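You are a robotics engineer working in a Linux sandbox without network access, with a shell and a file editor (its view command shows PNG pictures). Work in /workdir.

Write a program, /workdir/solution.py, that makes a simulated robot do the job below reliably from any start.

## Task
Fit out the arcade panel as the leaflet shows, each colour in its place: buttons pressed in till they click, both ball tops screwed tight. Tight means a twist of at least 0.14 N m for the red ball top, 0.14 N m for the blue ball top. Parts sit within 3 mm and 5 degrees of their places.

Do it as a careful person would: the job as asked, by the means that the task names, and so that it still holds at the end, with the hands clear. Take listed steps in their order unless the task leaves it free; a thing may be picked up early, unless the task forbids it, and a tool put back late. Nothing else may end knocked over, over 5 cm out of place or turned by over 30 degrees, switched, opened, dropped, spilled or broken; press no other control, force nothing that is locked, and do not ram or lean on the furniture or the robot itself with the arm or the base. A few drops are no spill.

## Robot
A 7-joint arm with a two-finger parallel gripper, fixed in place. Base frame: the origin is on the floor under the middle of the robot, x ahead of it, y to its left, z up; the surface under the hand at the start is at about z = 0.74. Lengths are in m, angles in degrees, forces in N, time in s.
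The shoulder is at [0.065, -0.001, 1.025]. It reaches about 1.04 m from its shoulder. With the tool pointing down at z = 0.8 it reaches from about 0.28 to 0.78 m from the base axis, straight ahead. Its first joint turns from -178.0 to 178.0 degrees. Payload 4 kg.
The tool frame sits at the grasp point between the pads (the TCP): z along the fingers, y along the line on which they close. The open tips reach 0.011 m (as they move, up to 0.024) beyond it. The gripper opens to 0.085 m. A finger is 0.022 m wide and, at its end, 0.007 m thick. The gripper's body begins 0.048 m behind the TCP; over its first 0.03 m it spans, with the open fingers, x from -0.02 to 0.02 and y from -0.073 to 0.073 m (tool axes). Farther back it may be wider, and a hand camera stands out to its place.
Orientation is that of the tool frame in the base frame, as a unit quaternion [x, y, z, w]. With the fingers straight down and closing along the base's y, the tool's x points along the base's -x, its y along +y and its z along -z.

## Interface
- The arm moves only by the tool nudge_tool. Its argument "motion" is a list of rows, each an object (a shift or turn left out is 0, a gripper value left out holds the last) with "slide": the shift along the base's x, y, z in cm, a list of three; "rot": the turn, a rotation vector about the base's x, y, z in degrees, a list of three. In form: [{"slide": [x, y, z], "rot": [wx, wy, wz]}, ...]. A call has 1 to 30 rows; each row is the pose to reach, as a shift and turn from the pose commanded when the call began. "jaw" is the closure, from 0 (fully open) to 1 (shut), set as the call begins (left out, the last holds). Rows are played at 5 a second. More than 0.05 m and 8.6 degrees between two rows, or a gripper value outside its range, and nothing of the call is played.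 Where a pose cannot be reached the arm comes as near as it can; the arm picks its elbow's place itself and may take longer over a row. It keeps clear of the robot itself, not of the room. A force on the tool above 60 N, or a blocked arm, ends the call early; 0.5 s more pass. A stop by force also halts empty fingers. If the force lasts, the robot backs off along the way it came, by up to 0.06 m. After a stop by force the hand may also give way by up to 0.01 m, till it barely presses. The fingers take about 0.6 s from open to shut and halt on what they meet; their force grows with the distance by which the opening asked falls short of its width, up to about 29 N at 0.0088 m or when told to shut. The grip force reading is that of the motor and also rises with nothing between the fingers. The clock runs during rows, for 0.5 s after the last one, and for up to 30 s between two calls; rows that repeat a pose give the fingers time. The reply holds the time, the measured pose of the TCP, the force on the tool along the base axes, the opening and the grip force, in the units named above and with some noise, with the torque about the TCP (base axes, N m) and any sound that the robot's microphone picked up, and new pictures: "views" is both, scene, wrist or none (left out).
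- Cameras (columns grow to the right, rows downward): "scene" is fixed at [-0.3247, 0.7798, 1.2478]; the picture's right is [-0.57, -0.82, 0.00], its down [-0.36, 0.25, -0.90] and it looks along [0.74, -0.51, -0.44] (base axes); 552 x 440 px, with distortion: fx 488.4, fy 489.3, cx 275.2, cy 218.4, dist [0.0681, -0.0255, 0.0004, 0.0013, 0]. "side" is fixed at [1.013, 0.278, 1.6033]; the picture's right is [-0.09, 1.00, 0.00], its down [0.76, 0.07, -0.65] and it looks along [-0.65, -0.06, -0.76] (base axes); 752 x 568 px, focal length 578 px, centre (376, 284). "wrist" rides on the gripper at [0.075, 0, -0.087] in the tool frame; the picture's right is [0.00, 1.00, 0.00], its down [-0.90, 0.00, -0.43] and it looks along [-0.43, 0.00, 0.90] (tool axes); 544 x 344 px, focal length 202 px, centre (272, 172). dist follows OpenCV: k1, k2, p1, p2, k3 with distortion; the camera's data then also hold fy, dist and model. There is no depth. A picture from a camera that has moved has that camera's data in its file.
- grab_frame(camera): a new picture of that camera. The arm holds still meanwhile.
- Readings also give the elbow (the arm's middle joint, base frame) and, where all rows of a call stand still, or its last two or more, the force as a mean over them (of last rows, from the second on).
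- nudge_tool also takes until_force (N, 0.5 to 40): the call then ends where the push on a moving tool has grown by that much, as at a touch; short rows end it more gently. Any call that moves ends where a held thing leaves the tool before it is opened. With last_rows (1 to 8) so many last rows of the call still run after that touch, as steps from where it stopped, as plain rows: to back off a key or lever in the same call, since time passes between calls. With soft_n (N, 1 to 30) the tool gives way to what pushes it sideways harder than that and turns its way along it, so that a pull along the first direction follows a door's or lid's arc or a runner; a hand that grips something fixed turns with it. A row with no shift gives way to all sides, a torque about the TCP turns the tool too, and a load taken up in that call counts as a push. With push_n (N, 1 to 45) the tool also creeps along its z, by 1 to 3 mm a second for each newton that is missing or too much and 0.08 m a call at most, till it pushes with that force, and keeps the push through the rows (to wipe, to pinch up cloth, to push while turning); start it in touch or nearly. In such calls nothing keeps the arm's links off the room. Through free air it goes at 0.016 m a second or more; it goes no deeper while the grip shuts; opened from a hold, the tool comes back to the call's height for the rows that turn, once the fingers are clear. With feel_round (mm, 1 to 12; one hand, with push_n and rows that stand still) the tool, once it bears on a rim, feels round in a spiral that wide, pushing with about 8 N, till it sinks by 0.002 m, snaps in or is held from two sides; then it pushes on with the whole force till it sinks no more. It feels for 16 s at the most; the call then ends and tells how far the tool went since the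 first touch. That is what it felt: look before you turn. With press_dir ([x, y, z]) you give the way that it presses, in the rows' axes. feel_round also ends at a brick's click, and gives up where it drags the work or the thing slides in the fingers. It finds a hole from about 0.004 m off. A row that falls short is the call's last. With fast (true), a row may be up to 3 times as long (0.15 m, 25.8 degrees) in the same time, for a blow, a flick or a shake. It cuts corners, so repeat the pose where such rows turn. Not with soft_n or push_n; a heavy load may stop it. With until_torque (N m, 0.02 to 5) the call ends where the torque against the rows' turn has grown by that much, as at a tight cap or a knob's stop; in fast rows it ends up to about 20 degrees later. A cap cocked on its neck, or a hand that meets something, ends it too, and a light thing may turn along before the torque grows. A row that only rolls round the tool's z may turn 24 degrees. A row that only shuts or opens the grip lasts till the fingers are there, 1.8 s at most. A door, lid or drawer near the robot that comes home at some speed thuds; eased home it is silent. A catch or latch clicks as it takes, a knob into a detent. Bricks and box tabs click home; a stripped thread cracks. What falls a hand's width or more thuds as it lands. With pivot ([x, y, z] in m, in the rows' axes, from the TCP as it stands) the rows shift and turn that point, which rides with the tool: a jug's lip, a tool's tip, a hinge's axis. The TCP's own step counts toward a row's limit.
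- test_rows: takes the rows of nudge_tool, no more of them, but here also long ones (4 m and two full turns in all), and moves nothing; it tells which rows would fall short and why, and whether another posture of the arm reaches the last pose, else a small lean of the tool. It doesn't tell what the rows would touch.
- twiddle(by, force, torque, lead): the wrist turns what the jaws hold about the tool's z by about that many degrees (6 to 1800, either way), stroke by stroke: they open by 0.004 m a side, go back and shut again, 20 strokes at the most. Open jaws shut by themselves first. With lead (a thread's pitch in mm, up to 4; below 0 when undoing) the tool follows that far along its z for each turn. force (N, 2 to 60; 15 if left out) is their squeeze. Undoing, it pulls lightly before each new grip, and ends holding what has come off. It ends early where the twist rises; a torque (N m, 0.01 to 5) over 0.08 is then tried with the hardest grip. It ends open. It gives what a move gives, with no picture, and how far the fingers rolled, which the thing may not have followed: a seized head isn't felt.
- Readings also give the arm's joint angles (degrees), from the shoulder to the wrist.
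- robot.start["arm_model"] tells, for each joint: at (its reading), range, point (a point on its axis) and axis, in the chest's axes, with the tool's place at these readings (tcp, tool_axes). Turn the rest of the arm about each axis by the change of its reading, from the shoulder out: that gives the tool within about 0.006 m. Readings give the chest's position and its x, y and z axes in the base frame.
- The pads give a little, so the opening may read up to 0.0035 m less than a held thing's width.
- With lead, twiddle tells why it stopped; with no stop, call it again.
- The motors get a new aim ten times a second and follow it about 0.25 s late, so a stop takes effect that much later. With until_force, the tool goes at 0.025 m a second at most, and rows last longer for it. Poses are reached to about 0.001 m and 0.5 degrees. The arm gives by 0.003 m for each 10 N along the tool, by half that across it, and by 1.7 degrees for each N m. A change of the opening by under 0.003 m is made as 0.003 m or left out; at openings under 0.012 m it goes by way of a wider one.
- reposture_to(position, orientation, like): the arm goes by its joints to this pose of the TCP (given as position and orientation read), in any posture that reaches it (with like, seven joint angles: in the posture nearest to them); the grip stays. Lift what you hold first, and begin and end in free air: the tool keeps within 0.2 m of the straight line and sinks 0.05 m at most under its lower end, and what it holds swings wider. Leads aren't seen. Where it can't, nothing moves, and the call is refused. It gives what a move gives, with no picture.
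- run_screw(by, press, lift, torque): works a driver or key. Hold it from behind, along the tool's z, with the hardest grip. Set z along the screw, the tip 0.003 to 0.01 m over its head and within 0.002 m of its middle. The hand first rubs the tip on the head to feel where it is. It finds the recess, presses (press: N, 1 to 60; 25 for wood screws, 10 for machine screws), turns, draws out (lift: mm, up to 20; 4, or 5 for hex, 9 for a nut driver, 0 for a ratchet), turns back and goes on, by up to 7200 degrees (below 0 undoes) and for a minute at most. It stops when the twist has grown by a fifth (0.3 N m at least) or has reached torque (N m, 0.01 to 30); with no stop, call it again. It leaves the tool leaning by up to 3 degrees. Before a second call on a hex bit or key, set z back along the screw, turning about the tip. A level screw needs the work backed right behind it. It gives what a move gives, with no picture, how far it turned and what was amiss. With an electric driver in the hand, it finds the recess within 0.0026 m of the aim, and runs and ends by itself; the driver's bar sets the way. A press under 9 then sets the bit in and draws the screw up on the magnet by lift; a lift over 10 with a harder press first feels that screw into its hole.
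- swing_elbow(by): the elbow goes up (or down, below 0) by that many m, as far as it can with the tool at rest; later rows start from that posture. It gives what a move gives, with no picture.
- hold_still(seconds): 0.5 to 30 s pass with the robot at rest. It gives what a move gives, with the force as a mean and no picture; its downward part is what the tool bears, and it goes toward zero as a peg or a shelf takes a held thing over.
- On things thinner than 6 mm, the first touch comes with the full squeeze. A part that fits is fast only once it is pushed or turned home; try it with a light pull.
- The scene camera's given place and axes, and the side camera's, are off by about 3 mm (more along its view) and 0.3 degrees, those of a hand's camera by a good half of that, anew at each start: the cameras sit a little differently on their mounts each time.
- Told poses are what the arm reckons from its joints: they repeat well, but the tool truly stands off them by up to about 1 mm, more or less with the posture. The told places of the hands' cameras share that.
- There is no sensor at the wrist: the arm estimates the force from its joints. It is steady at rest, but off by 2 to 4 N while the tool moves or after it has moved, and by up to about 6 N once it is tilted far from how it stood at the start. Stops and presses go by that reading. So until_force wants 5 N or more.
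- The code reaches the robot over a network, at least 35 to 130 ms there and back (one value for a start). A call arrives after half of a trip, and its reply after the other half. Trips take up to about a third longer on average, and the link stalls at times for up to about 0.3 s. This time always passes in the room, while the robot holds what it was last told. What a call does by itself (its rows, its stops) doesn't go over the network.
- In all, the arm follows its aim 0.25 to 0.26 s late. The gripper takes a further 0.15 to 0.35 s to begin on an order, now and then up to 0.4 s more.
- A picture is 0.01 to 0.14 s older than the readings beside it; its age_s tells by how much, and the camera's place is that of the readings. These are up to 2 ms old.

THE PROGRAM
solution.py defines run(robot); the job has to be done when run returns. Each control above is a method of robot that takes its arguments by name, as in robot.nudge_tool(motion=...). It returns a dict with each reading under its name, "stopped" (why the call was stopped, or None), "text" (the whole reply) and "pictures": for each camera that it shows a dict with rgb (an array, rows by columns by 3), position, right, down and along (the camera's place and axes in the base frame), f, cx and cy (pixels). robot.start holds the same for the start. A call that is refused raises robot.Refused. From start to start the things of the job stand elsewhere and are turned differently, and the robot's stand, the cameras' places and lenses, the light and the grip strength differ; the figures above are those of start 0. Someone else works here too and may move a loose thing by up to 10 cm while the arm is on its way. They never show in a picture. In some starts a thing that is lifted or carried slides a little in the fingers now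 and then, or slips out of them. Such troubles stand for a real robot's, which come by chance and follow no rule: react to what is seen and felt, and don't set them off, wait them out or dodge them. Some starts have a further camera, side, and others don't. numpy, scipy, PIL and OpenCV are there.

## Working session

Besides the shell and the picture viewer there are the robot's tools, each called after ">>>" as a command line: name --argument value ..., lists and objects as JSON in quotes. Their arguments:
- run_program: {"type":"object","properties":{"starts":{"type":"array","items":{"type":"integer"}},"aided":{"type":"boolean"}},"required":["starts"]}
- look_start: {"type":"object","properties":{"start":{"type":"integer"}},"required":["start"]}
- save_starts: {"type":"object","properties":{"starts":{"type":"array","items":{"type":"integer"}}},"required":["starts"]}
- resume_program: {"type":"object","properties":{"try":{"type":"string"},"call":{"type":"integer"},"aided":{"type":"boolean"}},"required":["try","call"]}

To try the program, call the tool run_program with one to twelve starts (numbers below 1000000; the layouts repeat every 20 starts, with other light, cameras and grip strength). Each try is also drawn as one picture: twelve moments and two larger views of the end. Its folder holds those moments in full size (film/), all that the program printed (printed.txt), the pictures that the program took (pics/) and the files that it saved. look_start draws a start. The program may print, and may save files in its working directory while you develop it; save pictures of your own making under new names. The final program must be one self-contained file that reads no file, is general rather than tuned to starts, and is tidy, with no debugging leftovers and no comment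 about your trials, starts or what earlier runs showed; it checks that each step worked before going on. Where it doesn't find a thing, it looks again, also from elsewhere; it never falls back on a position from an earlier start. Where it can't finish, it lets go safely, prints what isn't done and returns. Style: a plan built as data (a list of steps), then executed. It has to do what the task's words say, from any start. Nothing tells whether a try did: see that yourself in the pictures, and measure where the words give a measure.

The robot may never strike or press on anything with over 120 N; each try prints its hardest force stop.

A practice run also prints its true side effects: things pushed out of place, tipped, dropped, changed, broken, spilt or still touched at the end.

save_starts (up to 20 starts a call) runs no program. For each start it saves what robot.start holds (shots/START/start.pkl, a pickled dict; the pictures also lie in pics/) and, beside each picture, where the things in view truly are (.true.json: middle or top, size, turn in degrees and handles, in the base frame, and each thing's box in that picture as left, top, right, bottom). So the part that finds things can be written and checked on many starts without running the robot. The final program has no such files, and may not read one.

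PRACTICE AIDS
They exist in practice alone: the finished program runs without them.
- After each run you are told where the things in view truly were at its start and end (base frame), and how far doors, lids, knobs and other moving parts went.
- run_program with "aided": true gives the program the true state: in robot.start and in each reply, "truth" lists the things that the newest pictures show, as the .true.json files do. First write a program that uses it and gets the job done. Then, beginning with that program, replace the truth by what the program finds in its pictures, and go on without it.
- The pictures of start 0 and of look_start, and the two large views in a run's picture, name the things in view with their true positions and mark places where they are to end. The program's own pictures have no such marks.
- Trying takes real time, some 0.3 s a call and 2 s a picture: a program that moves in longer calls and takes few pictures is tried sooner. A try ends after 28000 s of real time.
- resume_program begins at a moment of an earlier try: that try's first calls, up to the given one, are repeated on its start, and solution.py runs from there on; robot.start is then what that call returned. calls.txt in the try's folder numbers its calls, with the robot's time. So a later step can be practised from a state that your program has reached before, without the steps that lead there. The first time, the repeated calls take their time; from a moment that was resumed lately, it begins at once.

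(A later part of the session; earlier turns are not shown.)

```bash
cd /workdir; f=runs/018_start47/log.txt; awk '/DROP black disc at player 1/{p=1} p' $f | grep -E "^(T (study|B|grasp|C|low|felt|D)|P)|until_force|jaw': 0.576|left the tool" | cut -c1-200 | sed 's/np.float64//' | head -64
```

```text
P DROP black disc at player 1 stick at [-173.9   70.3  160.9] ['thud']
P black disc at player 1 stick: the part has slipped
P black disc at player 1 stick: the part has dropped
T study  rough=<black sleeve [-180.8  158.1   73.4] ax[  0   0 100] m0.20 > part=<black sleeve [-185.2  150.6   71.1] ax[100   0   3] m0.28 > seen=3
T study  rough=<black sleeve [-345.    14.1    3.4] ax[  0   0 100] m0.31 > part=<black sleeve [-356.1    6.1   16.9] ax[99 -5 10] m0.27 > seen=0
T study  rough=<black sleeve [-392.2  -20.2    3.4] ax[  0   0 100] m0.32 > part=<black sleeve [-378.5  -19.6   17.7] ax[-74  67  -8] m0.35 > seen=0
T study  rough=<black sleeve [ 46.4 158.1  73.4] ax[  0   0 100] m0.13 > part=<black sleeve [ 69.  163.4  70.3] ax[-100    7    6] m0.35 > seen=2
T study  rough=<black disc [-186.8   72.    86.9] ax[  0   0 100] m0.55 > part=<black disc [-175.8   67.9   70.1] ax[  0   0 100] m0.77 > seen=3
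T grasp black disc at player 1 stick grasp=Grasp(yaw=(-135.05281186110437), tilt=0, shift=0.0, width=0.04, drawback=np.float64(0.0))
c1005 nudge t1799.1 [-175.3   68.9   90.8] y-135 o50.0 F [-0.7, 0.3, 2.1] Tz 0.01 j3 -5 {'until_force': 6} stopped in row 8: the force on the tool changed by as much as was asked; the commanded pose n
T B  part=<black disc [-175.8   68.2   70.6] ax[  0   0 100] m0.73 sure> rivals=[<black sleeve [-176.1   70.6   61.3] ax[  0   0 100] m0.31 >]
c1009 nudge t1803.6 [-175.6   68.8   92.4] y-135 o40.0 F [-0.2, -0.2, 7.9] Tz 0.1 j3 -5 {'jaw': 0.5764705882352941}  
c1010 nudge t1804.5 [-176.4   68.2  104.1] y-135 o34.4 F [0.9, 2.5, -0.9] Tz 0.03 j3 -5  stopped in row 3: the held thing left the tool; the commanded pose is now the measured one {'stopped in row 3':
P black disc at player 1 stick: a move ended early (stopped in row 3: the held thing left the tool)
P black disc at player 1 stick: the part has dropped
T study  rough=<black sleeve [-530.5   12.1    3.4] ax[  0   0 100] m0.25 > part=<black sleeve [-524.9    8.2    6.1] ax[-72  69  -1] m0.20 > seen=0
T study  rough=<black disc [-178.2   71.8   86.9] ax[  0   0 100] m0.89 > part=<black disc [-178.3   68.1   69.8] ax[  0   0 100] m0.73 > seen=3
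T grasp black disc at player 1 stick grasp=Grasp(yaw=(-135.05281186110437), tilt=0, shift=0.0, width=0.04, drawback=np.float64(0.0))
c1054 nudge t1886.2 [-178.9   68.    90.9] y-135 o50.4 F [-0.2, -0.5, 0.2] Tz 0.02 j3 -5 {'until_force': 6} stopped in row 9: the force on the tool changed by as much as was asked; the commanded pose 
T B  part=<black disc [-178.3   68.1   70.5] ax[  0   0 100] m0.70 sure> rivals=[<black sleeve [-178.2   71.5   62.1] ax[  0   0 100] m0.35 >]
c1058 nudge t1889.4 [-178.2   69.2   94.2] y-135 o37.7 F [1.1, -2.0, 8.1] Tz -0.08 j3 -5 {'jaw': 0.5764705882352941}  
c1059 nudge t1890.3 [-178.9   67.5  105.2] y-135 o35.1 F [-0.6, 0.5, -1.3] Tz -0.01 j3 -5  stopped in row 3: the held thing left the tool; the commanded pose is now the measured one {'stopped in row 3
P black disc at player 1 stick: a move ended early (stopped in row 3: the held thing left the tool)
P black disc at player 1 stick: the part has dropped
T study  rough=<black sleeve [-183.    22.2    3.4] ax[  0   0 100] m0.38 > part=<black sleeve [-169.    19.3    6.5] ax[-72  70   4] m0.35 > seen=0
T study  rough=<black sleeve [-179.2  154.3   73.4] ax[  0   0 100] m0.21 > part=<black sleeve [-161.3  170.8   75. ] ax[-98  15 -12] m0.22 > seen=3
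T study  rough=<black disc [-178.6   71.2   86.9] ax[  0   0 100] m0.87 > part=<black disc [-178.7   67.8   70. ] ax[  0   0 100] m0.74 > seen=3
T grasp black disc at player 1 stick grasp=Grasp(yaw=(-135.05281186110437), tilt=0, shift=0.0, width=0.04, drawback=np.float64(0.0))
c1118 nudge t1997.8 [-179.6   67.6   90.6] y-135 o50.4 F [-0.8, 0.8, 1.3] Tz 0.11 j3 -5 {'until_force': 6} stopped in row 9: the force on the tool changed by as much as was asked; the commanded pose n
T B  part=<black disc [-178.7   67.9   70.5] ax[  0   0 100] m0.70 sure> rivals=[<black sleeve [-178.9   71.1   62.1] ax[  0   0 100] m0.32 >]
c1122 nudge t2000.9 [-179.3   68.6   92.7] y-135 o40.0 F [-0.4, -0.3, 8.2] Tz 0.06 j3 -5 {'jaw': 0.5764705882352941}  
c1123 nudge t2002.0 [-179.3   68.4  108.6] y-135 o35.1 F [0.2, 0.2, 0.8] Tz 0.0 j3 -6  stopped in row 3: the held thing left the tool; the commanded pose is now the measured one {'stopped in row 3': '
P black disc at player 1 stick: a move ended early (stopped in row 3: the held thing left the tool)
P black disc at player 1 stick: the part has dropped
T study  rough=<black disc [-175.1   71.1   86.9] ax[  0   0 100] m0.93 > part=<black disc [-175.7   67.3   70.2] ax[  0   0 100] m0.76 > seen=3
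T grasp black disc at player 1 stick grasp=Grasp(yaw=(-135.05281186110437), tilt=0, shift=0.0, width=0.04, drawback=np.float64(0.0))
c1151 nudge t2048.2 [-176.8   67.4   90.9] y-135 o50.4 F [-0.6, -0.4, 1.8] Tz 0.02 j3 -6 {'until_force': 6} stopped in row 9: the force on the tool changed by as much as was asked; the commanded pose 
T B  part=<black disc [-175.7   67.1   70.1] ax[  0   0 100] m0.68 sure> rivals=[<black sleeve [-176.    69.9   61.3] ax[  0   0 100] m0.34 >]
c1155 nudge t2051.4 [-175.5   68.4   92.7] y-135 o40.0 F [2.6, -2.4, 7.7] Tz 0.02 j3 -5 {'jaw': 0.5764705882352941}  
c1156 nudge t2052.5 [-176.7   67.2  108.5] y-135 o35.1 F [0.3, 0.0, 0.7] Tz -0.08 j3 -6  stopped in row 3: the held thing left the tool; the commanded pose is now the measured one {'stopped in row 3':
P black disc at player 1 stick: a move ended early (stopped in row 3: the held thing left the tool)
P black disc at player 1 stick: the part has dropped
T study  rough=<black sleeve [-183.6   22.8    3.4] ax[  0   0 100] m0.29 > part=<black sleeve [-168.5   19.4    7.2] ax[-71  70   3] m0.36 > seen=0
T study  rough=<black sleeve [-178.9  154.    73.4] ax[  0   0 100] m0.21 > part=<black sleeve [-163.7  168.8   73.5] ax[-98  17   0] m0.25 > seen=3
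T study  rough=<black disc [-179.4   64.3   86.9] ax[  0   0 100] m0.83 > part=<black disc [-178.8   66.6   70.2] ax[  0   0 100] m0.74 > seen=3
T grasp black disc at player 1 stick grasp=Grasp(yaw=(-135.05281186110437), tilt=0, shift=0.0, width=0.04, drawback=np.float64(0.0))
c1215 nudge t2162.2 [-178.9   66.2   90.6] y-135 o50.4 F [-0.3, -1.4, 0.3] Tz 0.0 j3 -5 {'until_force': 6} stopped in row 9: the force on the tool changed by as much as was asked; the commanded pose n
T B  part=<black disc [-178.9   66.7   70. ] ax[  0   0 100] m0.74 sure> rivals=[<black sleeve [-179.    69.9   61.3] ax[  0   0 100] m0.31 >]
c1219 nudge t2165.5 [-177.6   67.    92.4] y-135 o39.6 F [0.6, -2.6, 7.1] Tz 0.04 j3 -4 {'jaw': 0.5764705882352941}  
T C  view=#294 held=<black disc [-0.5  0.  22.4] ax[   1    0 -100] m0.74 sure> fit=<black disc [-1.2  0.9 23.3] ax[   2    0 -100] m0.89 sure>
c1224 nudge t2172.0 [-195.6  145.   136.9] y-135 o35.1 F [0.5, 0.7, 0.6] Tz 0.12 j3 -5  stopped in row 3: the held thing left the tool; the commanded pose is now the measured one {'stopped in row 3': 
P black disc at player 1 stick: a move ended early (stopped in row 3: the held thing left the tool)
P black disc at player 1 stick: the part has dropped
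P IMPASSE the black disc at player 1 stick could not be fitted
T grasp black disc at player 2 stick grasp=Grasp(yaw=(-120.05281186110437), tilt=0, shift=0.0, width=0.04, drawback=np.float64(0.0))
c1235 nudge t2186.2 [154.6  -2.1  30.9] y-120 o50.4 F [2.0, -0.6, 0.6] Tz -0.02 j3 -1 {'until_force': 6}  
T B  part=<black disc [155.4  -1.8  16.1] ax[  0   0 100] m0.82 sure> rivals=[<black sleeve [154.5   1.    6.2] ax[  0   0 100] m0.24 >]
P DROP black disc at player 2 stick at [119.8  45.1 160.9] ['thud']
P black disc at player 2 stick: the part has slipped
P black disc at player 2 stick: the part has dropped
T study  rough=<black sleeve [-148.6   17.5    3.4] ax[  0   0 100] m0.34 > part=<black sleeve [-135.9   20.3    3.2] ax[-97  23  11] m0.31 > seen=0
T study  rough=<black sleeve [-175.8   26.8    3.4] ax[  0   0 100] m0.38 > part=<black sleeve [-169.9   19.1    7.2] ax[-70  71   0] m0.35 > seen=0
T study  rough=<black sleeve [-164.2  160.4   73.4] ax[  0   0 100] m0.12 > part=<black sleeve [-177.4  145.8   73.1] ax[78 61 11] m0.17 > seen=3
T study  rough=<black sleeve [206.3 179.5  73.4] ax[  0   0 100] m0.25 > part=<black disc [219.7 177.1  69.3] ax[  0   0 100] m0.19 > seen=1
```

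```bash
cd /workdir; f=runs/018_start49/log.txt; awk '/T A  part=<black sleeve/{p=1} p' $f | grep -E "^(T (study|A|B|grasp|C|low|felt|D|set d)|P)|reach" | cut -c1-260 | sed 's/np.float64//' | head -34; grep "black" $f | head -5
```

```text
T A  part=<black sleeve [-88.7   0.1   7.3] ax[  0   0 100] m0.68 sure> moved=[-0.4 -3.3  0. ] share=0.3704 colours=set()
T grasp black sleeve at player 1 stick grasp=Grasp(yaw=(-149.98627247243604), tilt=0, shift=0.0, width=0.0144, drawback=np.float64(0.0))
T A  part=<black sleeve [-86.6  -2.5   7.3] ax[  0   0 100] m0.68 sure> moved=[-0.1 -0.1  0. ] share=0.2288 colours=set()
P black sleeve at player 1 stick: the part is no longer where it was
T study  rough=<black sleeve [-97.8 -26.9   3.6] ax[  0   0 100] m0.41 > part=<black sleeve [-100.4  -45.     6.7] ax[82 57  5] m0.53 > seen=2
T A  part=<black sleeve [-100.4  -45.     6.7] ax[82 57  5] m0.53 sure> moved=[0.3 0.1 0. ] share=0.5377 colours={'black'}
T grasp black sleeve at player 1 stick grasp=Grasp(yaw=-145.46245184353904, tilt=0, shift=0.0, width=0.0144, drawback=0.001)
T A  part=<black sleeve [-100.3  -44.8    6.7] ax[82 57  5] m0.53 sure> moved=[0.6 0.2 0. ] share=0.4776 colours=set()
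T B  part=<black sleeve [-100.4  -44.9    6.5] ax[82 57  5] m0.50 sure> rivals=[<black disc [-96.3 -33.2   2.9] ax[  0   0 100] m0.17 >]
P DROP black sleeve at player 1 stick at [-97.7 -30.5 159.3] ['thud']
P black sleeve at player 1 stick: the part has to be stood up first
P black sleeve at player 1 stick: the part has dropped
T study  rough=<black sleeve [279.6  59.6   3.6] ax[  0   0 100] m0.29 > part=<black disc [294.8  61.5  -0.8] ax[  0   0 100] m0.27 > seen=0
T study  rough=<black sleeve [-349.7  136.4    3.6] ax[  0   0 100] m0.36 > part=<black sleeve [-352.4  131.7    7.4] ax[ -1 100   3] m0.27 > seen=0
T study  rough=<black sleeve [-331.3  254.1    3.6] ax[  0   0 100] m0.25 > part=<black sleeve [-330.4  255.     9.5] ax[  0   0 100] m0.26 > seen=0
T study  rough=<black sleeve [-308.1   79.1    3.6] ax[  0   0 100] m0.41 > part=<black sleeve [-308.    56.2   10.1] ax[ 69  71 -14] m0.28 > seen=0
T study  rough=<black sleeve [419.4 235.7   3.6] ax[  0   0 100] m0.28 > part=<black sleeve [417.  226.1  -0.1] ax[70 71 10] m0.43 > seen=0
T A  part=<black sleeve [89.1 -0.1  6. ] ax[  0   0 100] m0.72 sure> moved=[ 0.2 -0.7  0. ] share=0.7031 colours={'black'}
T grasp black sleeve at player 1 stick grasp=Grasp(yaw=(-134.98627247243604), tilt=0, shift=0.0, width=0.0144, drawback=np.float64(0.0))
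T A  part=<black sleeve [89.7 -0.5  6. ] ax[  0   0 100] m0.72 sure> moved=[-0.2  0.3  0. ] share=0.7364 colours={'black'}
T B  part=<black sleeve [89.4 -0.6  6.2] ax[  0   0 100] m0.67 sure> rivals=[<black disc [89.9 -0.9 17.1] ax[  0   0 100] m0.24 >]
T C  view=#96 held=<black sleeve [ 0.4  0.  35.7] ax[   1    0 -100] m0.72 sure> fit=<black sleeve [ 0.4  0.6 36. ] ax[   2    0 -100] m0.99 sure>
T lowered black sleeve at player 1 stick above=-0.0345
T D black sleeve at player 1 stick view=#97 off=[0.  0.  0.6] down=0.5783 up=0.0415
T A  part=<black sleeve [417.  226.1  -0.1] ax[70 71 10] m0.43 sure> moved=[-0.4  0.   0. ] share=0.4606 colours=set()
T grasp black sleeve at player 2 stick grasp=Grasp(yaw=-314.71911663159227, tilt=15, shift=0.0, width=0.0144, drawback=0.0)
c376 nudge t648.1 [302.  199.3 309.2] y-265 o34.4 F [0.7, 0.6, -0.2] Tz 0.12 j3 19   {'out of reach, approached as far as the arm can': 'row 19 (row 19: joint 4, 6 at its end (1 is at the shoulder); short by 0.016 m and 6.0 degrees)'}
P black sleeve at player 2 stick: a move ended early (out of reach)
T A  part=<black sleeve [416.7 225.9  -0.1] ax[70 71 10] m0.43 sure> moved=[ 0.1 -0.2  0. ] share=0.5252 colours=set()
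T grasp black sleeve at player 2 stick grasp=Grasp(yaw=-314.71911663159227, tilt=15, shift=0.0, width=0.0144, drawback=0.0)
T A  part=<black sleeve [416.9 225.8  -0.1] ax[70 71 10] m0.43 sure> moved=[-0.   0.1  0. ] share=0.3418 colours=set()
T B  part=<black sleeve [417.1 227.   -1.2] ax[70 71 10] m0.25 sure> rivals=[<black disc [415.5 241.3  -0.3] ax[  0   0 100] m0.11 >]
P black sleeve at player 2 stick: the grip has the wrong width
T study  rough=<black sleeve [419.5 213.5   3.6] ax[  0   0 100] m0.20 > part=<black sleeve [420.  211.    5.9] ax[  0   0 100] m0.32 > seen=0
  <black disc [-154.7   -0.7   16.3] ax[  0   0 100] m0.74 sure>
  <black disc [155.1  -0.5  15.7] ax[  0   0 100] m0.73 sure>
  <black sleeve [89.1 -0.1  6. ] ax[  0   0 100] m0.72 sure>
  <black sleeve [-88.7   0.1   7.3] ax[  0   0 100] m0.68 sure>
T A  part=<black sleeve [-88.7   0.1   7.3] ax[  0   0 100] m0.68 sure> moved=[-0.4 -3.3  0. ] share=0.3704 colours=set()
```

```bash
cd /workdir; ls; ls src dev; wc -l src/*; cat dev/build.sh; cat src/a_vision.py src/b_panel.py
```

```text
dev
pics
runs
sheet.py
shots
solution.py
src
start0
dev:
across.py
ba.py
base.py
build.sh
cal008.pkl
e1.py
e2.py
e3.py
e4.py
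e5.py
e6.py
geo.py
lib.py
mont.py
rec.py
show.py
src_v1
src_v2
t1.py
t10.py
t11.py
t12.py
t13.py
t14.py
t15.py
t16.py
t17.py
t18.py
t19.py
t2.py
t20.py
t21.py
t22.py
t23.py
t24.py
t25.py
t26.py
t27.py
t28.py
t3.py
t4.py
t5.py
t6.py
t7.py
t8.py
t9.py
x1.py
x2.py
x3.py
x4.py

src:
a_vision.py
b_panel.py
c_parts.py
d_hand.py
e_bench.py
f_job.py
  346 src/a_vision.py
  116 src/b_panel.py
  162 src/c_parts.py
  187 src/d_hand.py
  278 src/e_bench.py
  452 src/f_job.py
 1541 total
#!/bin/bash
cd /workdir; cat src/[a-y]_*.py dev/rec.py $@ > solution.py; python3 -m pyflakes solution.py 2>/dev/null | head; python3 -c "import ast;ast.parse(open('solution.py').read())"; wc -l solution.py
"""Fit out the arcade panel: 13 snap-in buttons, two shaft sleeves, two dust discs, two ball tops.

The panel is found in the pictures and serves as the target on which the wrist camera is calibrated.
The leaflet's steps are then built as a list and executed; each one is checked by sight, feel or sound.
Lengths are in metres and angles in degrees.
"""
from contextlib import suppress
from dataclasses import dataclass, replace

import cv2
import numpy as np
from scipy.ndimage import gaussian_filter1d
from scipy.optimize import least_squares
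from scipy.spatial.transform import Rotation

MM = 0.001
UP = np.array([0.0, 0.0, 1.0])

# ---------------------------------------------------------------- the kit

# Places on the panel, from its middle: along it (player 1 to player 2) and towards its back.
HOLES = {f"player {player} {row} {column + 1}": np.array([u + shift, v + offset]) * MM
         for player, shift in ((1, 0), (2, 240))
         for row, offset in (("back", 0), ("front", -42))
         for column, (u, v) in enumerate(((-125, 3), (-83, 15), (-41, 9)))}
HOLES["start"] = np.array([0, 63]) * MM
SHAFTS = {"player 1 stick": np.array([-195, -11]) * MM, "player 2 stick": np.array([45, -11]) * MM}
HOLE_RADIUS = 14.8 * MM
PANEL_OUTLINE = np.array([-239.8, 239.8, -94.0, 95.7]) * MM
RED_STRIPE = np.array([-221.0, -19.4, -81.9, -77.8]) * MM
BLUE_STRIPE = np.array([19.4, 221.0, -81.9, -77.8]) * MM
PANEL_OVER_TABLE = 0.087
PANEL_OVER_BOARD = 0.070
TABLE_HEIGHT = 0.74
SHAFT_HEIGHT = 36 * MM

# The arm: its shoulder, the most from there to its wrist, and from the wrist to the TCP.
SHOULDER, ARM_LENGTH, HAND_LENGTH = np.array([0.065, 0.0, 1.025]), 0.712, 0.305
FULL_OPENING = 0.085

# Outlines of the parts: convex pieces, each a list of (radius, height over the part's foot) in mm.
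BALL_RADIUS, BALL_MIDDLE = 17.5, 15.5
SHAPES = {
    "button": [[(13.0, 0.0), (14.6, 2.0), (14.6, 18.0)], [(17.0, 18.0), (17.0, 22.3), (16.3, 23.0)],
               [(13.2, 23.0), (13.2, 26.5), (11.5, 28.0)]],
    "sleeve": [[(7.0, 0.0), (7.0, 29.0)]],
    "disc": [[(20.0, 0.0), (20.0, 2.0)]],
    "ball": [[(BALL_RADIUS * np.cos(a), BALL_MIDDLE + BALL_RADIUS * np.sin(a))
              for a in np.radians(np.arange(-62, 90, 7.5))]],
    "shaft": [[(4.5, 0.0), (4.5, 36.0)]],
    "hole": [[(15.5, 0.0)]],
}
# The rims of the dark band round a button's cap, under the hand: radius, height, and the change of light outwards.
CREASES = {"button": ((16.35, 24.1, 1), (12.7, 26.6, -1))}
WAISTS = {"button": 20.5 * MM, "sleeve": 14.5 * MM, "disc": 1 * MM, "ball": BALL_MIDDLE * MM, "shaft": 18 * MM}
HEIGHTS = {kind: max(height for piece in pieces for _, height in piece) * MM for kind, pieces in SHAPES.items()}
# How high over the panel a part's foot is when it is home.
SEATS = {"button": -18 * MM, "sleeve": 0.0, "disc": 0.0, "ball": 30.5 * MM}
KINDS = {"red": ("button", "ball"), "blue": ("button", "ball"), "yellow": ("button",), "green": ("button",),
         "purple": ("button",), "orange": ("button",), "white": ("button",), "black": ("sleeve", "disc")}
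# Range of hue and least saturation; where that is None, the colour has to be more vivid than the wood.
HUES = {"blue": (200, 250, 0.28), "green": (75, 160, 0.2), "purple": (250, 330, 0.25), "red": (-25, 14, 0.4),
        "yellow": (35, 70, None), "orange": (14, 35, None)}
# Colours that shadows and glare can mimic.
FAINT_COLOURS = ("black", "white")


@dataclass
class Grip:
    """How a part is taken: its width, the slack to come with, the opening to let go with, the TCP over its waist."""
    width: float
    slack: float
    ajar: float
    depth: float


GRIPS = {"button": Grip(0.034, 0.016, 0.039, 14.5 * MM), "sleeve": Grip(0.0144, 0.020, 0.030, 21.5 * MM),
         "disc": Grip(0.040, 0.010, 0.050, 14 * MM), "ball": Grip(0.0347, 0.017, 0.050, 14.5 * MM)}
# The most that the hand is tilted to put a part in, and the tilt with which it stands a fallen one up.
MOST_TILT, RIGHTING_TILT = 20, -68
# A ball top's thread: its pitch, and the turns from its start to its end.
PITCH, THREAD_TURNS = 1 * MM, 5.5
# The twist in N m that a ball top has to resist: the 0.14 asked for, and a margin for the noise of the reading.
TIGHT_TWIST = 0.19
# Places on the panel with nothing on them.
BARE_SPOTS = ((0.0, -0.045), (0.04, -0.058), (-0.185, -0.058), (-0.19, 0.05), (0.065, 0.055))
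# Poses for the first looks: along the panel, towards its back, height over it, and the turn of the hand.
STOCK_LOOKS = ((0.10, -0.01, 0.09, -90), (0.12, -0.03, 0.09, -30), (0.30, -0.08, 0.15, 0), (0.0, -0.16, 0.15, 0),
               (-0.09, -0.01, 0.09, 45), (-0.06, -0.01, 0.09, 90), (-0.30, -0.08, 0.15, 0))
SEARCH_LOOKS = [(u, v) for u in (-0.5, -0.25, 0.0, 0.25, 0.5) for v in (-0.17, 0.0, 0.14)]
# Where to try next when a part won't go on, in mm along and across the pads.
NUDGES = ((0, 0), (0, 0), (1.5, 0), (-1.5, 0), (0, 1.5), (0, -1.5), (3.5, 0), (-3.5, 0))


def unit(vector):
    vector = np.asarray(vector, float)
    return vector / np.maximum(np.linalg.norm(vector, axis=-1, keepdims=True), 1e-12)


def heading(degrees):
    return np.array([np.cos(np.radians(degrees)), np.sin(np.radians(degrees)), 0.0])


def bearing(vector):
    return float(np.degrees(np.arctan2(vector[1], vector[0])))


def wrap(degrees):
    return (degrees + 180.0) % 360.0 - 180.0


def at_height(point, z):
    return np.array([point[0], point[1], z])


def flat_distance(a, b):
    return float(np.hypot(a[0] - b[0], a[1] - b[1]))


@dataclass
class Panel:
    """The middle of the panel's top face and the direction of its long side."""
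    middle: np.ndarray
    yaw: float

    @property
    def top(self):
        return self.middle[2]

    @property
    def board(self):
        return self.top - PANEL_OVER_BOARD

    def world(self, uv, height=0.0):
        uv = np.asarray(uv, float)
        return self.middle + uv[..., :1] * heading(self.yaw) + uv[..., 1:2] * heading(self.yaw + 90) + height * UP

    def local(self, points):
        offset = np.asarray(points) - self.middle
        return np.stack([offset @ heading(self.yaw), offset @ heading(self.yaw + 90), offset[..., 2]], -1)

    def corners(self, height=0.0):
        return self.world(box(PANEL_OUTLINE[:2], PANEL_OUTLINE[2:], (0,))[:, :2], height)

    def moved(self, change):
        return Panel(self.middle + np.asarray(change[:3]) * MM, self.yaw + change[3])

    def outside_by(self, points):
        """How far points lie beside the panel, seen from above (negative over it)."""
        beyond = np.abs(self.local(points)[..., :2]) - PANEL_OUTLINE[[1, 3]]
        return np.linalg.norm(np.maximum(beyond, 0), axis=-1) + np.minimum(beyond.max(-1), 0)


# ---------------------------------------------------------------- pictures

class View:
    """A picture with its camera. mount corrects the told camera pose (mm and degrees, camera axes)."""

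    def __init__(self, picture, mount=np.zeros(6), free=None):
        self.picture, self.mount = picture, mount
        self.rgb = picture["rgb"]
        left, _, right = np.linalg.svd(np.array([picture["right"], picture["down"], picture["along"]], float))
        told = left @ right
        self.position = np.asarray(picture["position"], float) + told.T @ mount[:3] * MM
        self.axes = Rotation.from_rotvec(mount[3:], degrees=True).as_matrix().T @ told
        self.focal = np.array([picture["f"], picture.get("fy") or picture["f"]])
        self.centre = np.array([picture["cx"], picture["cy"]]) - 0.5
        self.free = np.ones(self.rgb.shape[:2], np.uint8) if free is None else free

    def remounted(self, mount):
        return View(self.picture, mount, self.free)

    def project(self, points):
        seen = (np.asarray(points) - self.position) @ self.axes.T
        xy = np.clip(seen[..., :2] / np.maximum(seen[..., 2:], 1e-3), -30, 30)
        if self.picture.get("dist") is not None:
            square = np.minimum((xy ** 2).sum(-1, keepdims=True), 1.0)
            xy = xy * (1 + self.picture["dist"][0] * square + self.picture["dist"][1] * square ** 2)
        return xy * self.focal + self.centre

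    def on_level(self, pixels, z):
        """Where the rays through pixels of the wrist camera meet the level z."""
        xy = (np.asarray(pixels, float) - self.centre) / self.focal
        rays = np.concatenate([xy, np.ones_like(xy[..., :1])], -1) @ self.axes
        return self.position + rays * ((z - self.position[2]) / np.minimum(rays[..., 2:], -1e-3))

    def colours(self, pixels):
        pixels = np.asarray(pixels, np.float32)
        grid = pixels.reshape(len(pixels), -1, 2)
        found = cv2.remap(self.rgb.astype(np.float32), grid, None, cv2.INTER_CUBIC, borderMode=cv2.BORDER_REPLICATE)
        return found.reshape(pixels.shape[:-1] + (3,))

    def shows(self, pixels, border=3):
        """Which pixels lie in the picture and are not hidden."""
        height, width = self.free.shape
        x, y = np.round(np.moveaxis(np.asarray(pixels), -1, 0)).astype(int)
        inside = (x >= border) & (x < width - border) & (y >= border) & (y < height - border)
        return inside & (self.free[np.clip(y, 0, height - 1), np.clip(x, 0, width - 1)] > 0)

    def cover(self, point_sets, grow=0):
        """A mask of the convex bodies spanned by each set of points."""
        mask = np.zeros_like(self.free)
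        for points in point_sets:
            pixels = np.round(self.project(np.reshape(points, (-1, 3)))).astype(np.int32)
            cv2.fillConvexPoly(mask, cv2.convexHull(pixels), 1)
        return cv2.dilate(mask, np.ones((2 * grow + 1,) * 2, np.uint8))

    def hide(self, point_sets, grow=2):
        self.free &= 1 - self.cover(point_sets, grow)

    def without(self, point_sets, grow=2):
        """A copy of the view in which bodies are hidden."""
        return View(self.picture, self.mount, self.free & (1 - self.cover(point_sets, grow)))


def find_edges(view, pixels, normals, reach, weights=None):
    """The strongest edge within reach along each normal: its place and its strength.

    weights (one colour direction for each pixel) tell how the colour changes outwards; else any change counts,
    and in a wide search a change of hue most of all, since it tells a part's outline from the shading within.
    """
    steps = np.arange(-reach - 2, reach + 2.01, 0.25)
    lines = pixels[:, None] + steps[None, :, None] * normals[:, None]
    tangents = normals[:, None, ::-1] * [1, -1]
    profile = sum(view.colours(lines + side * tangents) for side in (-0.8, 0, 0.8)) / 3
    light = profile ** 2 / (2 * np.maximum(profile.mean((1, 2), keepdims=True), 10))
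    slope = 4 * gaussian_filter1d(light, 2.4, axis=1, order=1)
    strength = np.linalg.norm(slope, axis=2) / 3 ** 0.5 if weights is None else (slope * weights[:, None]).sum(2)
    if weights is None and reach > 2:
        chroma = profile - profile.mean(2, keepdims=True)
        hue = chroma / (np.linalg.norm(chroma, axis=2, keepdims=True) + 8)
        strength += 600 * np.linalg.norm(gaussian_filter1d(hue, 2.4, axis=1, order=1), axis=2)
    best = 8 + (strength * (1 - 0.3 * (steps / reach) ** 2))[:, 8:-8].argmax(1)
    before, peak, after = (strength[np.arange(len(best)), best + k] for k in (-1, 0, 1))
    shift = steps[best] + 0.125 * np.clip((before - after) / np.minimum(before - 2 * peak + after, -1e-6), -2, 2)
    return pixels + shift[:, None] * normals, np.where((peak >= before) & (peak >= after), peak, 0.0)


def rings(kind, foot, axis=UP, count=48):
    """Points on the rims of a part, as one array for each convex piece."""
    first = unit(np.cross(axis, [1, 0, 0] if abs(axis[0]) < 0.8 else [0, 1, 0]))
    angles = np.linspace(0, 2 * np.pi, count, endpoint=False)[:, None]
    circle = np.cos(angles) * first + np.sin(angles) * np.cross(axis, first)
    return [np.concatenate([foot + (radius * circle + height * axis) * MM for radius, height in piece])
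            for piece in SHAPES[kind]]


def silhouette(view, kind, foot, axis=UP, spacing=2.0):
    """Points of a part that lie on its outline in a view, with the outward normals there."""
    pieces = rings(kind, foot, axis)
    flat = [view.project(piece).astype(np.float32) for piece in pieces]
    hulls = [cv2.convexHull(pixels, returnPoints=False).ravel() for pixels in flat]
    points, normals = [], []
    for index, (piece, pixels, hull) in enumerate(zip(pieces, flat, hulls)):
        loop = np.append(hull, hull[0])
        sides = np.diff(pixels[loop], axis=0)
        run = np.concatenate([[0], np.cumsum(np.linalg.norm(sides, axis=1))])
        marks = np.linspace(0, run[-1], int(np.clip(run[-1] / spacing, 16, 120)), endpoint=False)
        on_piece = np.stack([np.interp(marks, run, piece[loop, k]) for k in range(3)], 1)
        outward = unit(sides[np.clip(np.searchsorted(run, marks, "right") - 1, 0, len(sides) - 1)][:, ::-1] * [1, -1])
        beyond = view.project(on_piece) + 0.7 * outward
        keep = np.ones(len(marks), bool)
        for other in set(range(len(pieces))) - {index}:
            corners = flat[other][hulls[other]]
            along = np.roll(corners, -1, 0) - corners
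            offset = beyond[:, None] - corners
            keep &= ~(along[:, 0] * offset[..., 1] - along[:, 1] * offset[..., 0] >= 0).all(1)
        points.append(on_piece[keep])
        normals.append(outward[keep])
    return np.concatenate(points), np.concatenate(normals)


def creases(view, kind, foot, axis):
    """Points on the near side of a part's inner rims, their outward normals, and the colour change across them."""
    near = unit(np.cross(np.cross(axis, view.position - foot), axis))
    angles = np.radians(np.linspace(-75, 75, 25))[:, None]
    outward = np.cos(angles) * near + np.sin(angles) * np.cross(axis, near)
    for radius, height, change in CREASES.get(kind, ()):
        points = foot + (radius * outward + height * axis) * MM
        along = unit(np.gradient(view.project(points), axis=0))
        yield points, along[:, ::-1] * [-1, 1], np.full((len(points), 3), change / 3)


def fit_outline(views, kind, foot, axis=UP, slides=np.eye(3)[:2], turns=(), reaches=(5, 3, 2), in_hand=False):
    """Shift a part along slides, and turn it about turns, till its outline lies on edges of the views.

    If it is in the hand in the last view, its creases count there too.
    Returns its foot, its axis and, for each view, the share of its outline that has an edge on it (-1 if hidden).
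    """
    slides, turns = np.reshape(slides, (-1, 3)), np.reshape(turns, (-1, 3))
    for reach in reaches:
        pivot = foot + axis * WAISTS[kind]
        lines = [(index, *silhouette(view, kind, foot, axis), None) for index, view in enumerate(views)]
        lines += [(len(views) - 1, *line) for line in creases(views[-1], kind, foot, axis) if in_hand]
        found = []
        for index, points, normals, weights in lines:
            view = views[index]
            pixels = view.project(points)
            seen = view.shows(pixels) & view.shows(pixels + 2 * normals)
            if seen.mean() > 0.3:
                edges, strength = find_edges(view, pixels, normals, reach if weights is None else min(reach, 3), weights)
                moves = [MM * slide for slide in slides] + [np.cross(turn, points - pivot) * 0.05 for turn in turns]
                shifts = [10 * (view.project(points + 0.1 * move) - pixels) for move in moves] + [edges - pixels]
                found.append(np.stack([(shift * normals).sum(1) for shift in shifts]
                                      + [strength > 2.5, np.full(len(points), index)], 1)[seen])
        if not found:
            return foot, axis, -np.ones(len(views))
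        found = np.concatenate(found)
        rows, (gaps, strong, source) = found[:, :-3], found[:, -3:].T
        change = np.zeros(rows.shape[1])
        for scale in (reach, reach / 2, 0.6, 0.4, 0.4):
            weight = strong / (1 + ((gaps - rows @ change) / scale) ** 2)
            change = np.linalg.solve(rows.T @ (rows * weight[:, None]) + 0.02 * np.eye(len(change)),
                                     rows.T @ (gaps * weight))
        turn = Rotation.from_rotvec(change[len(slides):] @ turns * 0.05)
        foot = pivot + turn.apply(foot - pivot) + change[:len(slides)] @ slides * MM
        axis = turn.apply(axis)
    hits = strong * np.exp(-((gaps - rows @ change) / 0.7) ** 2)
    return foot, axis, np.array([hits[source == index].mean() if index in source else -1 for index in range(len(views))])


def tip_reach(opening):
    """How far the fingertips stand beyond the TCP."""
    return (24 - 13 * (opening / FULL_OPENING) ** 2.6) * MM


def box(x, y, z):
    return np.array([(a, b, c) for a in x for b in y for c in z], float)


def finger_bodies(opening):
    """The corners of both fingers' pads and knuckles, in the tool's axes."""
    tip, inner = tip_reach(opening), opening / 2
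    pad = np.concatenate([box((-0.011, 0.011), (inner, inner + 0.008), (tip, tip - 0.038)),
                          box((-0.008, 0.008), (inner + 0.014,), (tip - 0.006, tip - 0.038))])
    knuckle = np.concatenate([box((-0.012, 0.012), (inner, inner + 0.014), (tip - 0.033,)),
                              box((-0.018, 0.018), (inner, inner + 0.032), (tip - 0.047, tip - 0.06))])
    return [body * [1, side, 1] for body in (pad, knuckle) for side in (1, -1)]


def wrist_view(picture, position, rotation, opening, mount):
    """A view from the wrist camera, with the gripper masked out."""
    view = View(picture, mount)
    view.hide([position + rotation.apply(body) for body in finger_bodies(opening)], grow=0)
    view.free[int(view.project(position + rotation.apply([0.0, 0, -0.024]))[1]):] = 0
    return view


# ---------------------------------------------------------------- finding the panel

def panel_pattern(yaw, cell):
    """How the panel looks from above, in three layers: grey amid wood, the two stripes, the holes."""
    ticks = np.arange(-round(0.29 / cell), round(0.29 / cell) + 1) * cell
    model = Panel(np.zeros(3), yaw)
    points = np.stack([*np.meshgrid(ticks, ticks), np.zeros((len(ticks),) * 2)], -1)
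    uv, beside = model.local(points)[..., :2], model.outside_by(points)

    def mean_over(region):
        return region / region.sum()

    def stripe(box):
        along = (uv[..., 0] > box[0]) & (uv[..., 0] < box[1])
        return mean_over(along * np.exp(-0.5 * ((uv[..., 1] - box[2:].mean()) / cell) ** 2))

    to_hole = np.linalg.norm(uv[:, :, None] - np.array(list(HOLES.values())), axis=-1).min(-1)
    return np.stack([mean_over((beside > 0) & (beside < 0.025)) - mean_over(beside < 0),
                     stripe(RED_STRIPE) - stripe(BLUE_STRIPE),
                     mean_over(abs(to_hole - 0.02) < 0.004) - mean_over(to_hole < 0.013)], -1).astype(np.float32)


def panel_layers(view, grid):
    """The three layers of panel_pattern as a view shows them on a level grid; nil where it shows nothing."""
    pixels = view.project(grid)
    rgb = cv2.GaussianBlur(np.maximum(view.colours(pixels), 1), (0, 0), 0.6)
    warmth = (rgb[..., 0] - rgb[..., 2]) / (rgb.sum(-1) + 20)
    light = np.log(rgb.sum(-1) + 20)
    layers = np.stack([np.clip((warmth - 0.1) * 7, -0.5, 0.5),
                       np.clip((warmth - cv2.medianBlur(warmth, 5)) * 8, -0.8, 0.8),
                       np.clip((light - cv2.GaussianBlur(light, (0, 0), 4)) * 3, -0.8, 0.4)], -1)
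    return layers * view.shows(pixels)[..., None]


def guess_panel(views, around, span, levels, cell=4 * MM):
    """The pose, within span of a point and on one of the levels, in which the views look most like the panel."""
    ticks = np.arange(-span - 0.3, span + 0.3, cell)
    x, y = np.meshgrid(around[0] + ticks, around[1] + ticks)
    maps = [sum(panel_layers(view, np.stack([x, y, np.full_like(x, z)], -1)) for view in views) for z in levels]

    def best_of(yaws):
        found = []
        for yaw in yaws:
            pattern = panel_pattern(yaw, cell)
            for z, layers in zip(levels, maps):
                _, score, _, corner = cv2.minMaxLoc(cv2.matchTemplate(layers.astype(np.float32), pattern, cv2.TM_CCORR))
                column, row = np.array(corner) + len(pattern) // 2
                found.append((score, Panel(np.array([x[row, column], y[row, column], z]), yaw)))
        return max(found, key=lambda entry: entry[0])[1]

    return best_of(best_of(np.arange(-180, 180, 4.0)).yaw + np.arange(-3, 3.1, 0.75))


def panel_edges():
    """Edges on the panel's top: places, outward normals, the colour change across them, and the side to see
    them from (a wall lies next to the rim of a hole or of the panel, and blurs it from the other side)."""
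    edges = []
    for centre in HOLES.values():
        for angle in range(0, 360, 15):
            normal = heading(angle)[:2]
            edges.append((centre + HOLE_RADIUS * normal, normal, (0.33, 0.33, 0.33), -1))
    for (left, right, front, back), change, side, counts in (
            (RED_STRIPE, (-1, 0, 0), 0, (25, 2)), (BLUE_STRIPE, (0, 0, -1), 0, (25, 2)),
            (PANEL_OUTLINE, (1, 0, -1), 1, (50, 20))):
        for share in (np.arange(counts[0]) + 0.5) / counts[0]:
            edges += [((left + share * (right - left), v), (0, sign), change, side) for v, sign in ((front, -1), (back, 1))]
        for share in (np.arange(counts[1]) + 0.5) / counts[1]:
            edges += [((u, front + share * (back - front)), (sign, 0), change, side) for u, sign in ((left, -1), (right, 1))]
    return [np.array(column, float) for column in zip(*edges)]


def match_panel_edges(view, panel, reach):
    """The panel's edges as found in a view: places on the panel, pixels, normals, and how many were due."""
    places, outward, changes, sides = panel_edges()
    points = panel.world(places)
    pixels = view.project(points)
    along = unit(view.project(panel.world(places + 0.1 * MM * outward[:, ::-1] * [1, -1])) - pixels)
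    normals = along[:, ::-1] * [1, -1]
    normals *= np.sign(((view.project(panel.world(places + 0.1 * MM * outward)) - pixels) * normals).sum(1))[:, None]
    facing = ((points - view.position) * (panel.world(places + outward) - points)).sum(1)
    due = view.shows(pixels, border=6) & (facing * sides >= 0)
    if not due.any():
        return places[due], pixels[due], normals[due], 0
    found, strength = find_edges(view, pixels[due], normals[due], reach, changes[due])
    clear = strength > 3
    return places[due][clear], found[clear], normals[due][clear], int(due.sum())


def fit_panel(views, panel, freedom, mount_freedom=(0,) * 6, reaches=(8, 4, 2, 2)):
    """Move the panel (x, y, z in mm, yaw) and the camera's mount till the panel's edges match in all views.

    The freedoms tell by how much each figure may be off. Returns the panel, the mount and the share that matches.
    """
    freedom = np.concatenate([freedom, mount_freedom])
    change, share = np.zeros(10), 0.0

    def posed(figures):
        shift = figures * freedom
        return panel.moved(shift[:4]), [view.remounted(view.mount + shift[4:]) for view in views]

    for reach in reaches:
        moved, cameras = posed(change)
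        matches = [match_panel_edges(view, moved, reach) for view in cameras]

        def gaps(figures):
            trial, trial_cameras = posed(figures)
            return np.concatenate([((view.project(trial.world(places)) - pixels) * normals).sum(1)
                                   for view, (places, pixels, normals, _) in zip(trial_cameras, matches)])

        change = least_squares(lambda figures: np.append(gaps(figures), 0.7 * figures), change,
                               loss="soft_l1", f_scale=0.15 * reach, max_nfev=20).x
        share = float((np.abs(gaps(change)) < 0.8).sum() / max(sum(match[3] for match in matches), 40))
    moved, cameras = posed(change)
    return moved, cameras[0].mount, share
```

```bash
cd /workdir; cat src/c_parts.py
```

```text
# ---------------------------------------------------------------- finding the parts

@dataclass(eq=False)
class Part:
    """A part by the middle of its foot and the axis from there to its head.

    It is sure once it has been seen from several sides; till then, sight is the direction in which it was seen.
    """
    kind: str
    colour: str
    foot: np.ndarray
    axis: np.ndarray
    match: float = 0.0
    sure: bool = False
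    sight: tuple = (0.0, 0.0, -1.0)

    @property
    def waist(self):
        """The middle of its widest part, where the fingers take it."""
        return self.foot + self.axis * WAISTS[self.kind]

    @property
    def middle(self):
        return self.foot + self.axis * HEIGHTS[self.kind] / 2

    @property
    def upright(self):
        return self.axis[2] > np.cos(np.radians(12))

    def bodies(self):
        return rings(self.kind, self.foot, self.axis, count=24)

    def lowest(self):
        return min(body[:, 2].min() for body in self.bodies())

    def highest(self):
        return max(body[:, 2].max() for body in self.bodies())


def stances(kind):
    """The axes that a part can have at rest."""
    if kind == "button":
        return [UP, -UP] + [unit(heading(turn) + rise * UP) for rise in (0.15, 1) for turn in range(0, 360, 20)]
    if kind == "sleeve":
        return [UP] + [heading(turn) for turn in range(0, 180, 15)]
    if kind == "disc":
        return [UP] + [unit(UP + 0.17 * heading(turn)) for turn in range(0, 360, 60)]
    return [UP]


def white_balance(view, panel):
    """The gains that make the panel's top grey."""
    uv = box(np.linspace(-0.2, 0.2, 60), np.linspace(-0.072, -0.06, 4), (0,))[:, :2]
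    grey = np.median(view.colours(view.project(panel.world(uv))), axis=0)
    return grey.mean() / grey


def colour_masks(view, panel, gains):
    """A mask for each colour of the kit, and masks of the panel's top, of the wood, and of all beside the panel."""
    balanced = cv2.GaussianBlur((view.rgb * gains / 255).astype(np.float32), (0, 0), 0.7)
    hue, saturation, value = cv2.split(cv2.cvtColor(balanced, cv2.COLOR_RGB2HSV))
    hue = (hue + 30) % 360 - 30
    top = (cv2.erode(view.cover([panel.corners()]), disk(3)) & view.free) > 0
    beside = view.cover([[panel.corners(), panel.corners(-PANEL_OVER_BOARD)]], grow=1) < view.free
    wood = beside & (abs(hue - 33) < 8) & (abs(saturation - 0.45) < 0.2) & (value > 0.15)

    def light_of(surface):
        usual = np.median(value[surface]) if surface.any() else 0.4
        sums = [cv2.blur(np.float32(layer), (61, 61)) for layer in (surface * value.clip(0.6 * usual, 1.4 * usual), surface)]
        return (sums[0] + 0.01 * usual) / (sums[1] + 0.01)

    light = value / np.where(top, light_of(top), light_of(wood))
    vivid = saturation > (np.median(saturation[wood]) if wood.sum() > 3000 else 0.46) + 0.13
    masks = {colour: (hue >= low) & (hue < high) & (saturation > least if least else vivid & (light > 0.6))
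             for colour, (low, high, least) in HUES.items()}
    masks["white"] = (saturation < 0.27) & (light > np.where(top, 1.5, 0.8))
    masks["black"] = np.where(top, light < 0.8, (light < 0.55) | (saturation < 0.33))
    return {colour: np.uint8(mask & (top | beside) & (light > 0.2) ** (colour != "black"))
            for colour, mask in masks.items()}, top, wood, beside


def disk(size):
    return cv2.getStructuringElement(cv2.MORPH_ELLIPSE, (int(size) // 2 * 2 + 1,) * 2)


def find_spots(view, panel, gains):
    """The patches of a part's colour and size in a view, each as a rough Part."""
    masks, top, wood, beside = colour_masks(view, panel, gains)
    holes = view.cover([rings("hole", panel.world(place))[0] for place in HOLES.values()], grow=1)
    masks = {colour: mask & (1 - holes) if colour == "black" else mask for colour, mask in masks.items()}
    scale = view.focal[0] / (view.position[2] - panel.board)
    taken, spots = np.zeros_like(view.free), []
    for colour, mask in masks.items():
        closed = cv2.morphologyEx(mask & (1 - taken), cv2.MORPH_CLOSE, disk(3))
        for contour in cv2.findContours(closed, cv2.RETR_CCOMP, cv2.CHAIN_APPROX_NONE)[0]:
            if cv2.contourArea(contour) < (0.035 * scale) ** 2:
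                cv2.drawContours(closed, [contour], -1, 1, -1)
        solid = cv2.morphologyEx(closed, cv2.MORPH_OPEN, disk(max(3, 0.008 * scale)))
        for contour in cv2.findContours(solid, cv2.RETR_EXTERNAL, cv2.CHAIN_APPROX_NONE)[0]:
            blob = cv2.fillConvexPoly(np.zeros_like(solid), cv2.convexHull(contour), 1)
            pixels = np.argwhere(blob)[:, ::-1]
            level = panel.top if top[blob > 0].mean() > 0.5 else panel.board
            outline = view.on_level(contour[:, 0], level + 18 * MM)
            width, length = sorted(cv2.minAreaRect(np.float32(outline[:, :2] / MM))[1])
            around = cv2.dilate(blob, disk(0.024 * scale)) > cv2.dilate(blob, disk(0.008 * scale))
            on_ground = (around & (top | wood)).sum() > 0.6 * (around & (top | beside)).sum()
            if on_ground and (7 if colour == "black" else 17) < width < 55 and 10 < length < 80:
                kind = "button" if colour != "black" else "disc" if width > 26 else "sleeve"
                waist = view.on_level(pixels.mean(0), level + 18 * MM)
                spots.append(Part(kind, colour, waist - WAISTS[kind] * UP, UP, sight=tuple(unit(waist - view.position))))
                taken |= cv2.dilate(blob, disk(0.014 * scale))
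    return spots


def best_fits(views, guesses):
    """Fit each of the guessed parts to the views; the best match comes first."""
    fits = []
    for guess in guesses:
        turns = [UP, unit(np.cross(UP, guess.axis))] if abs(guess.axis[2]) < 1 else []
        foot, axis, shares = fit_outline(views, guess.kind, guess.foot, guess.axis, np.eye(3), turns, (5, 3, 2, 2))
        fits.append(Part(guess.kind, guess.colour, foot, axis, shares.clip(0).sum() / max((shares >= 0).sum(), 1)))
    return sorted(fits, key=lambda part: -part.match)


def standing_guesses(spot):
    """Each kind of a spot's colour, standing at that spot."""
    return [Part(kind, spot.colour, spot.waist - WAISTS[kind] * UP, UP) for kind in KINDS[spot.colour]]


def guesses_for(spots, level):
    """What spots of one part, seen from different sides, may be: each kind of their colour in each stance.

    The guesses are set where the lines of sight meet, and also where those lines bring them onto the level.
    """
    def posed(middle, axes):
        return [Part(kind, spots[0].colour, middle - axis * HEIGHTS[kind] / 2, axis)
                for kind in KINDS[spots[0].colour] for axis in axes(kind)]

    def grounded(guesses, sight):
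        return [replace(guess, foot=guess.foot + np.divide(sight, sight[2]) * (level - guess.lowest())) for guess in guesses]

    across = [np.eye(3) * 1.001 - np.outer(spot.sight, spot.sight) for spot in spots]
    meeting = np.linalg.solve(sum(across), sum(weight @ spot.waist for weight, spot in zip(across, spots)))
    guesses = posed(meeting, stances)
    guesses += grounded(guesses, np.mean([spot.sight for spot in spots], axis=0))
    return guesses + [guess for spot in spots for guess in grounded(posed(spot.waist, lambda kind: [UP]), spot.sight)]


def fit_in_hand(view, part, rotation):
    """Where a held part is now: it may have slid along the pads, and swung round the line between them."""
    across, line, down = rotation.apply(np.eye(3))
    fits = []
    for slide in (0, 4, 8, -4):
        for swing in (0,) if part.kind == "ball" else (0, -12, 12):
            axis = Rotation.from_rotvec(swing * line, degrees=True).apply(part.axis)
            foot = part.waist + slide * MM * down - axis * WAISTS[part.kind]
            foot, axis, shares = fit_outline([view], part.kind, foot, axis, [across, line, down],
                                             [] if part.kind == "ball" else [line], (3, 2, 2), in_hand=True)
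            fits.append(replace(part, foot=foot, axis=axis, match=shares[0]))
    return max(fits, key=lambda fit: fit.match)
```

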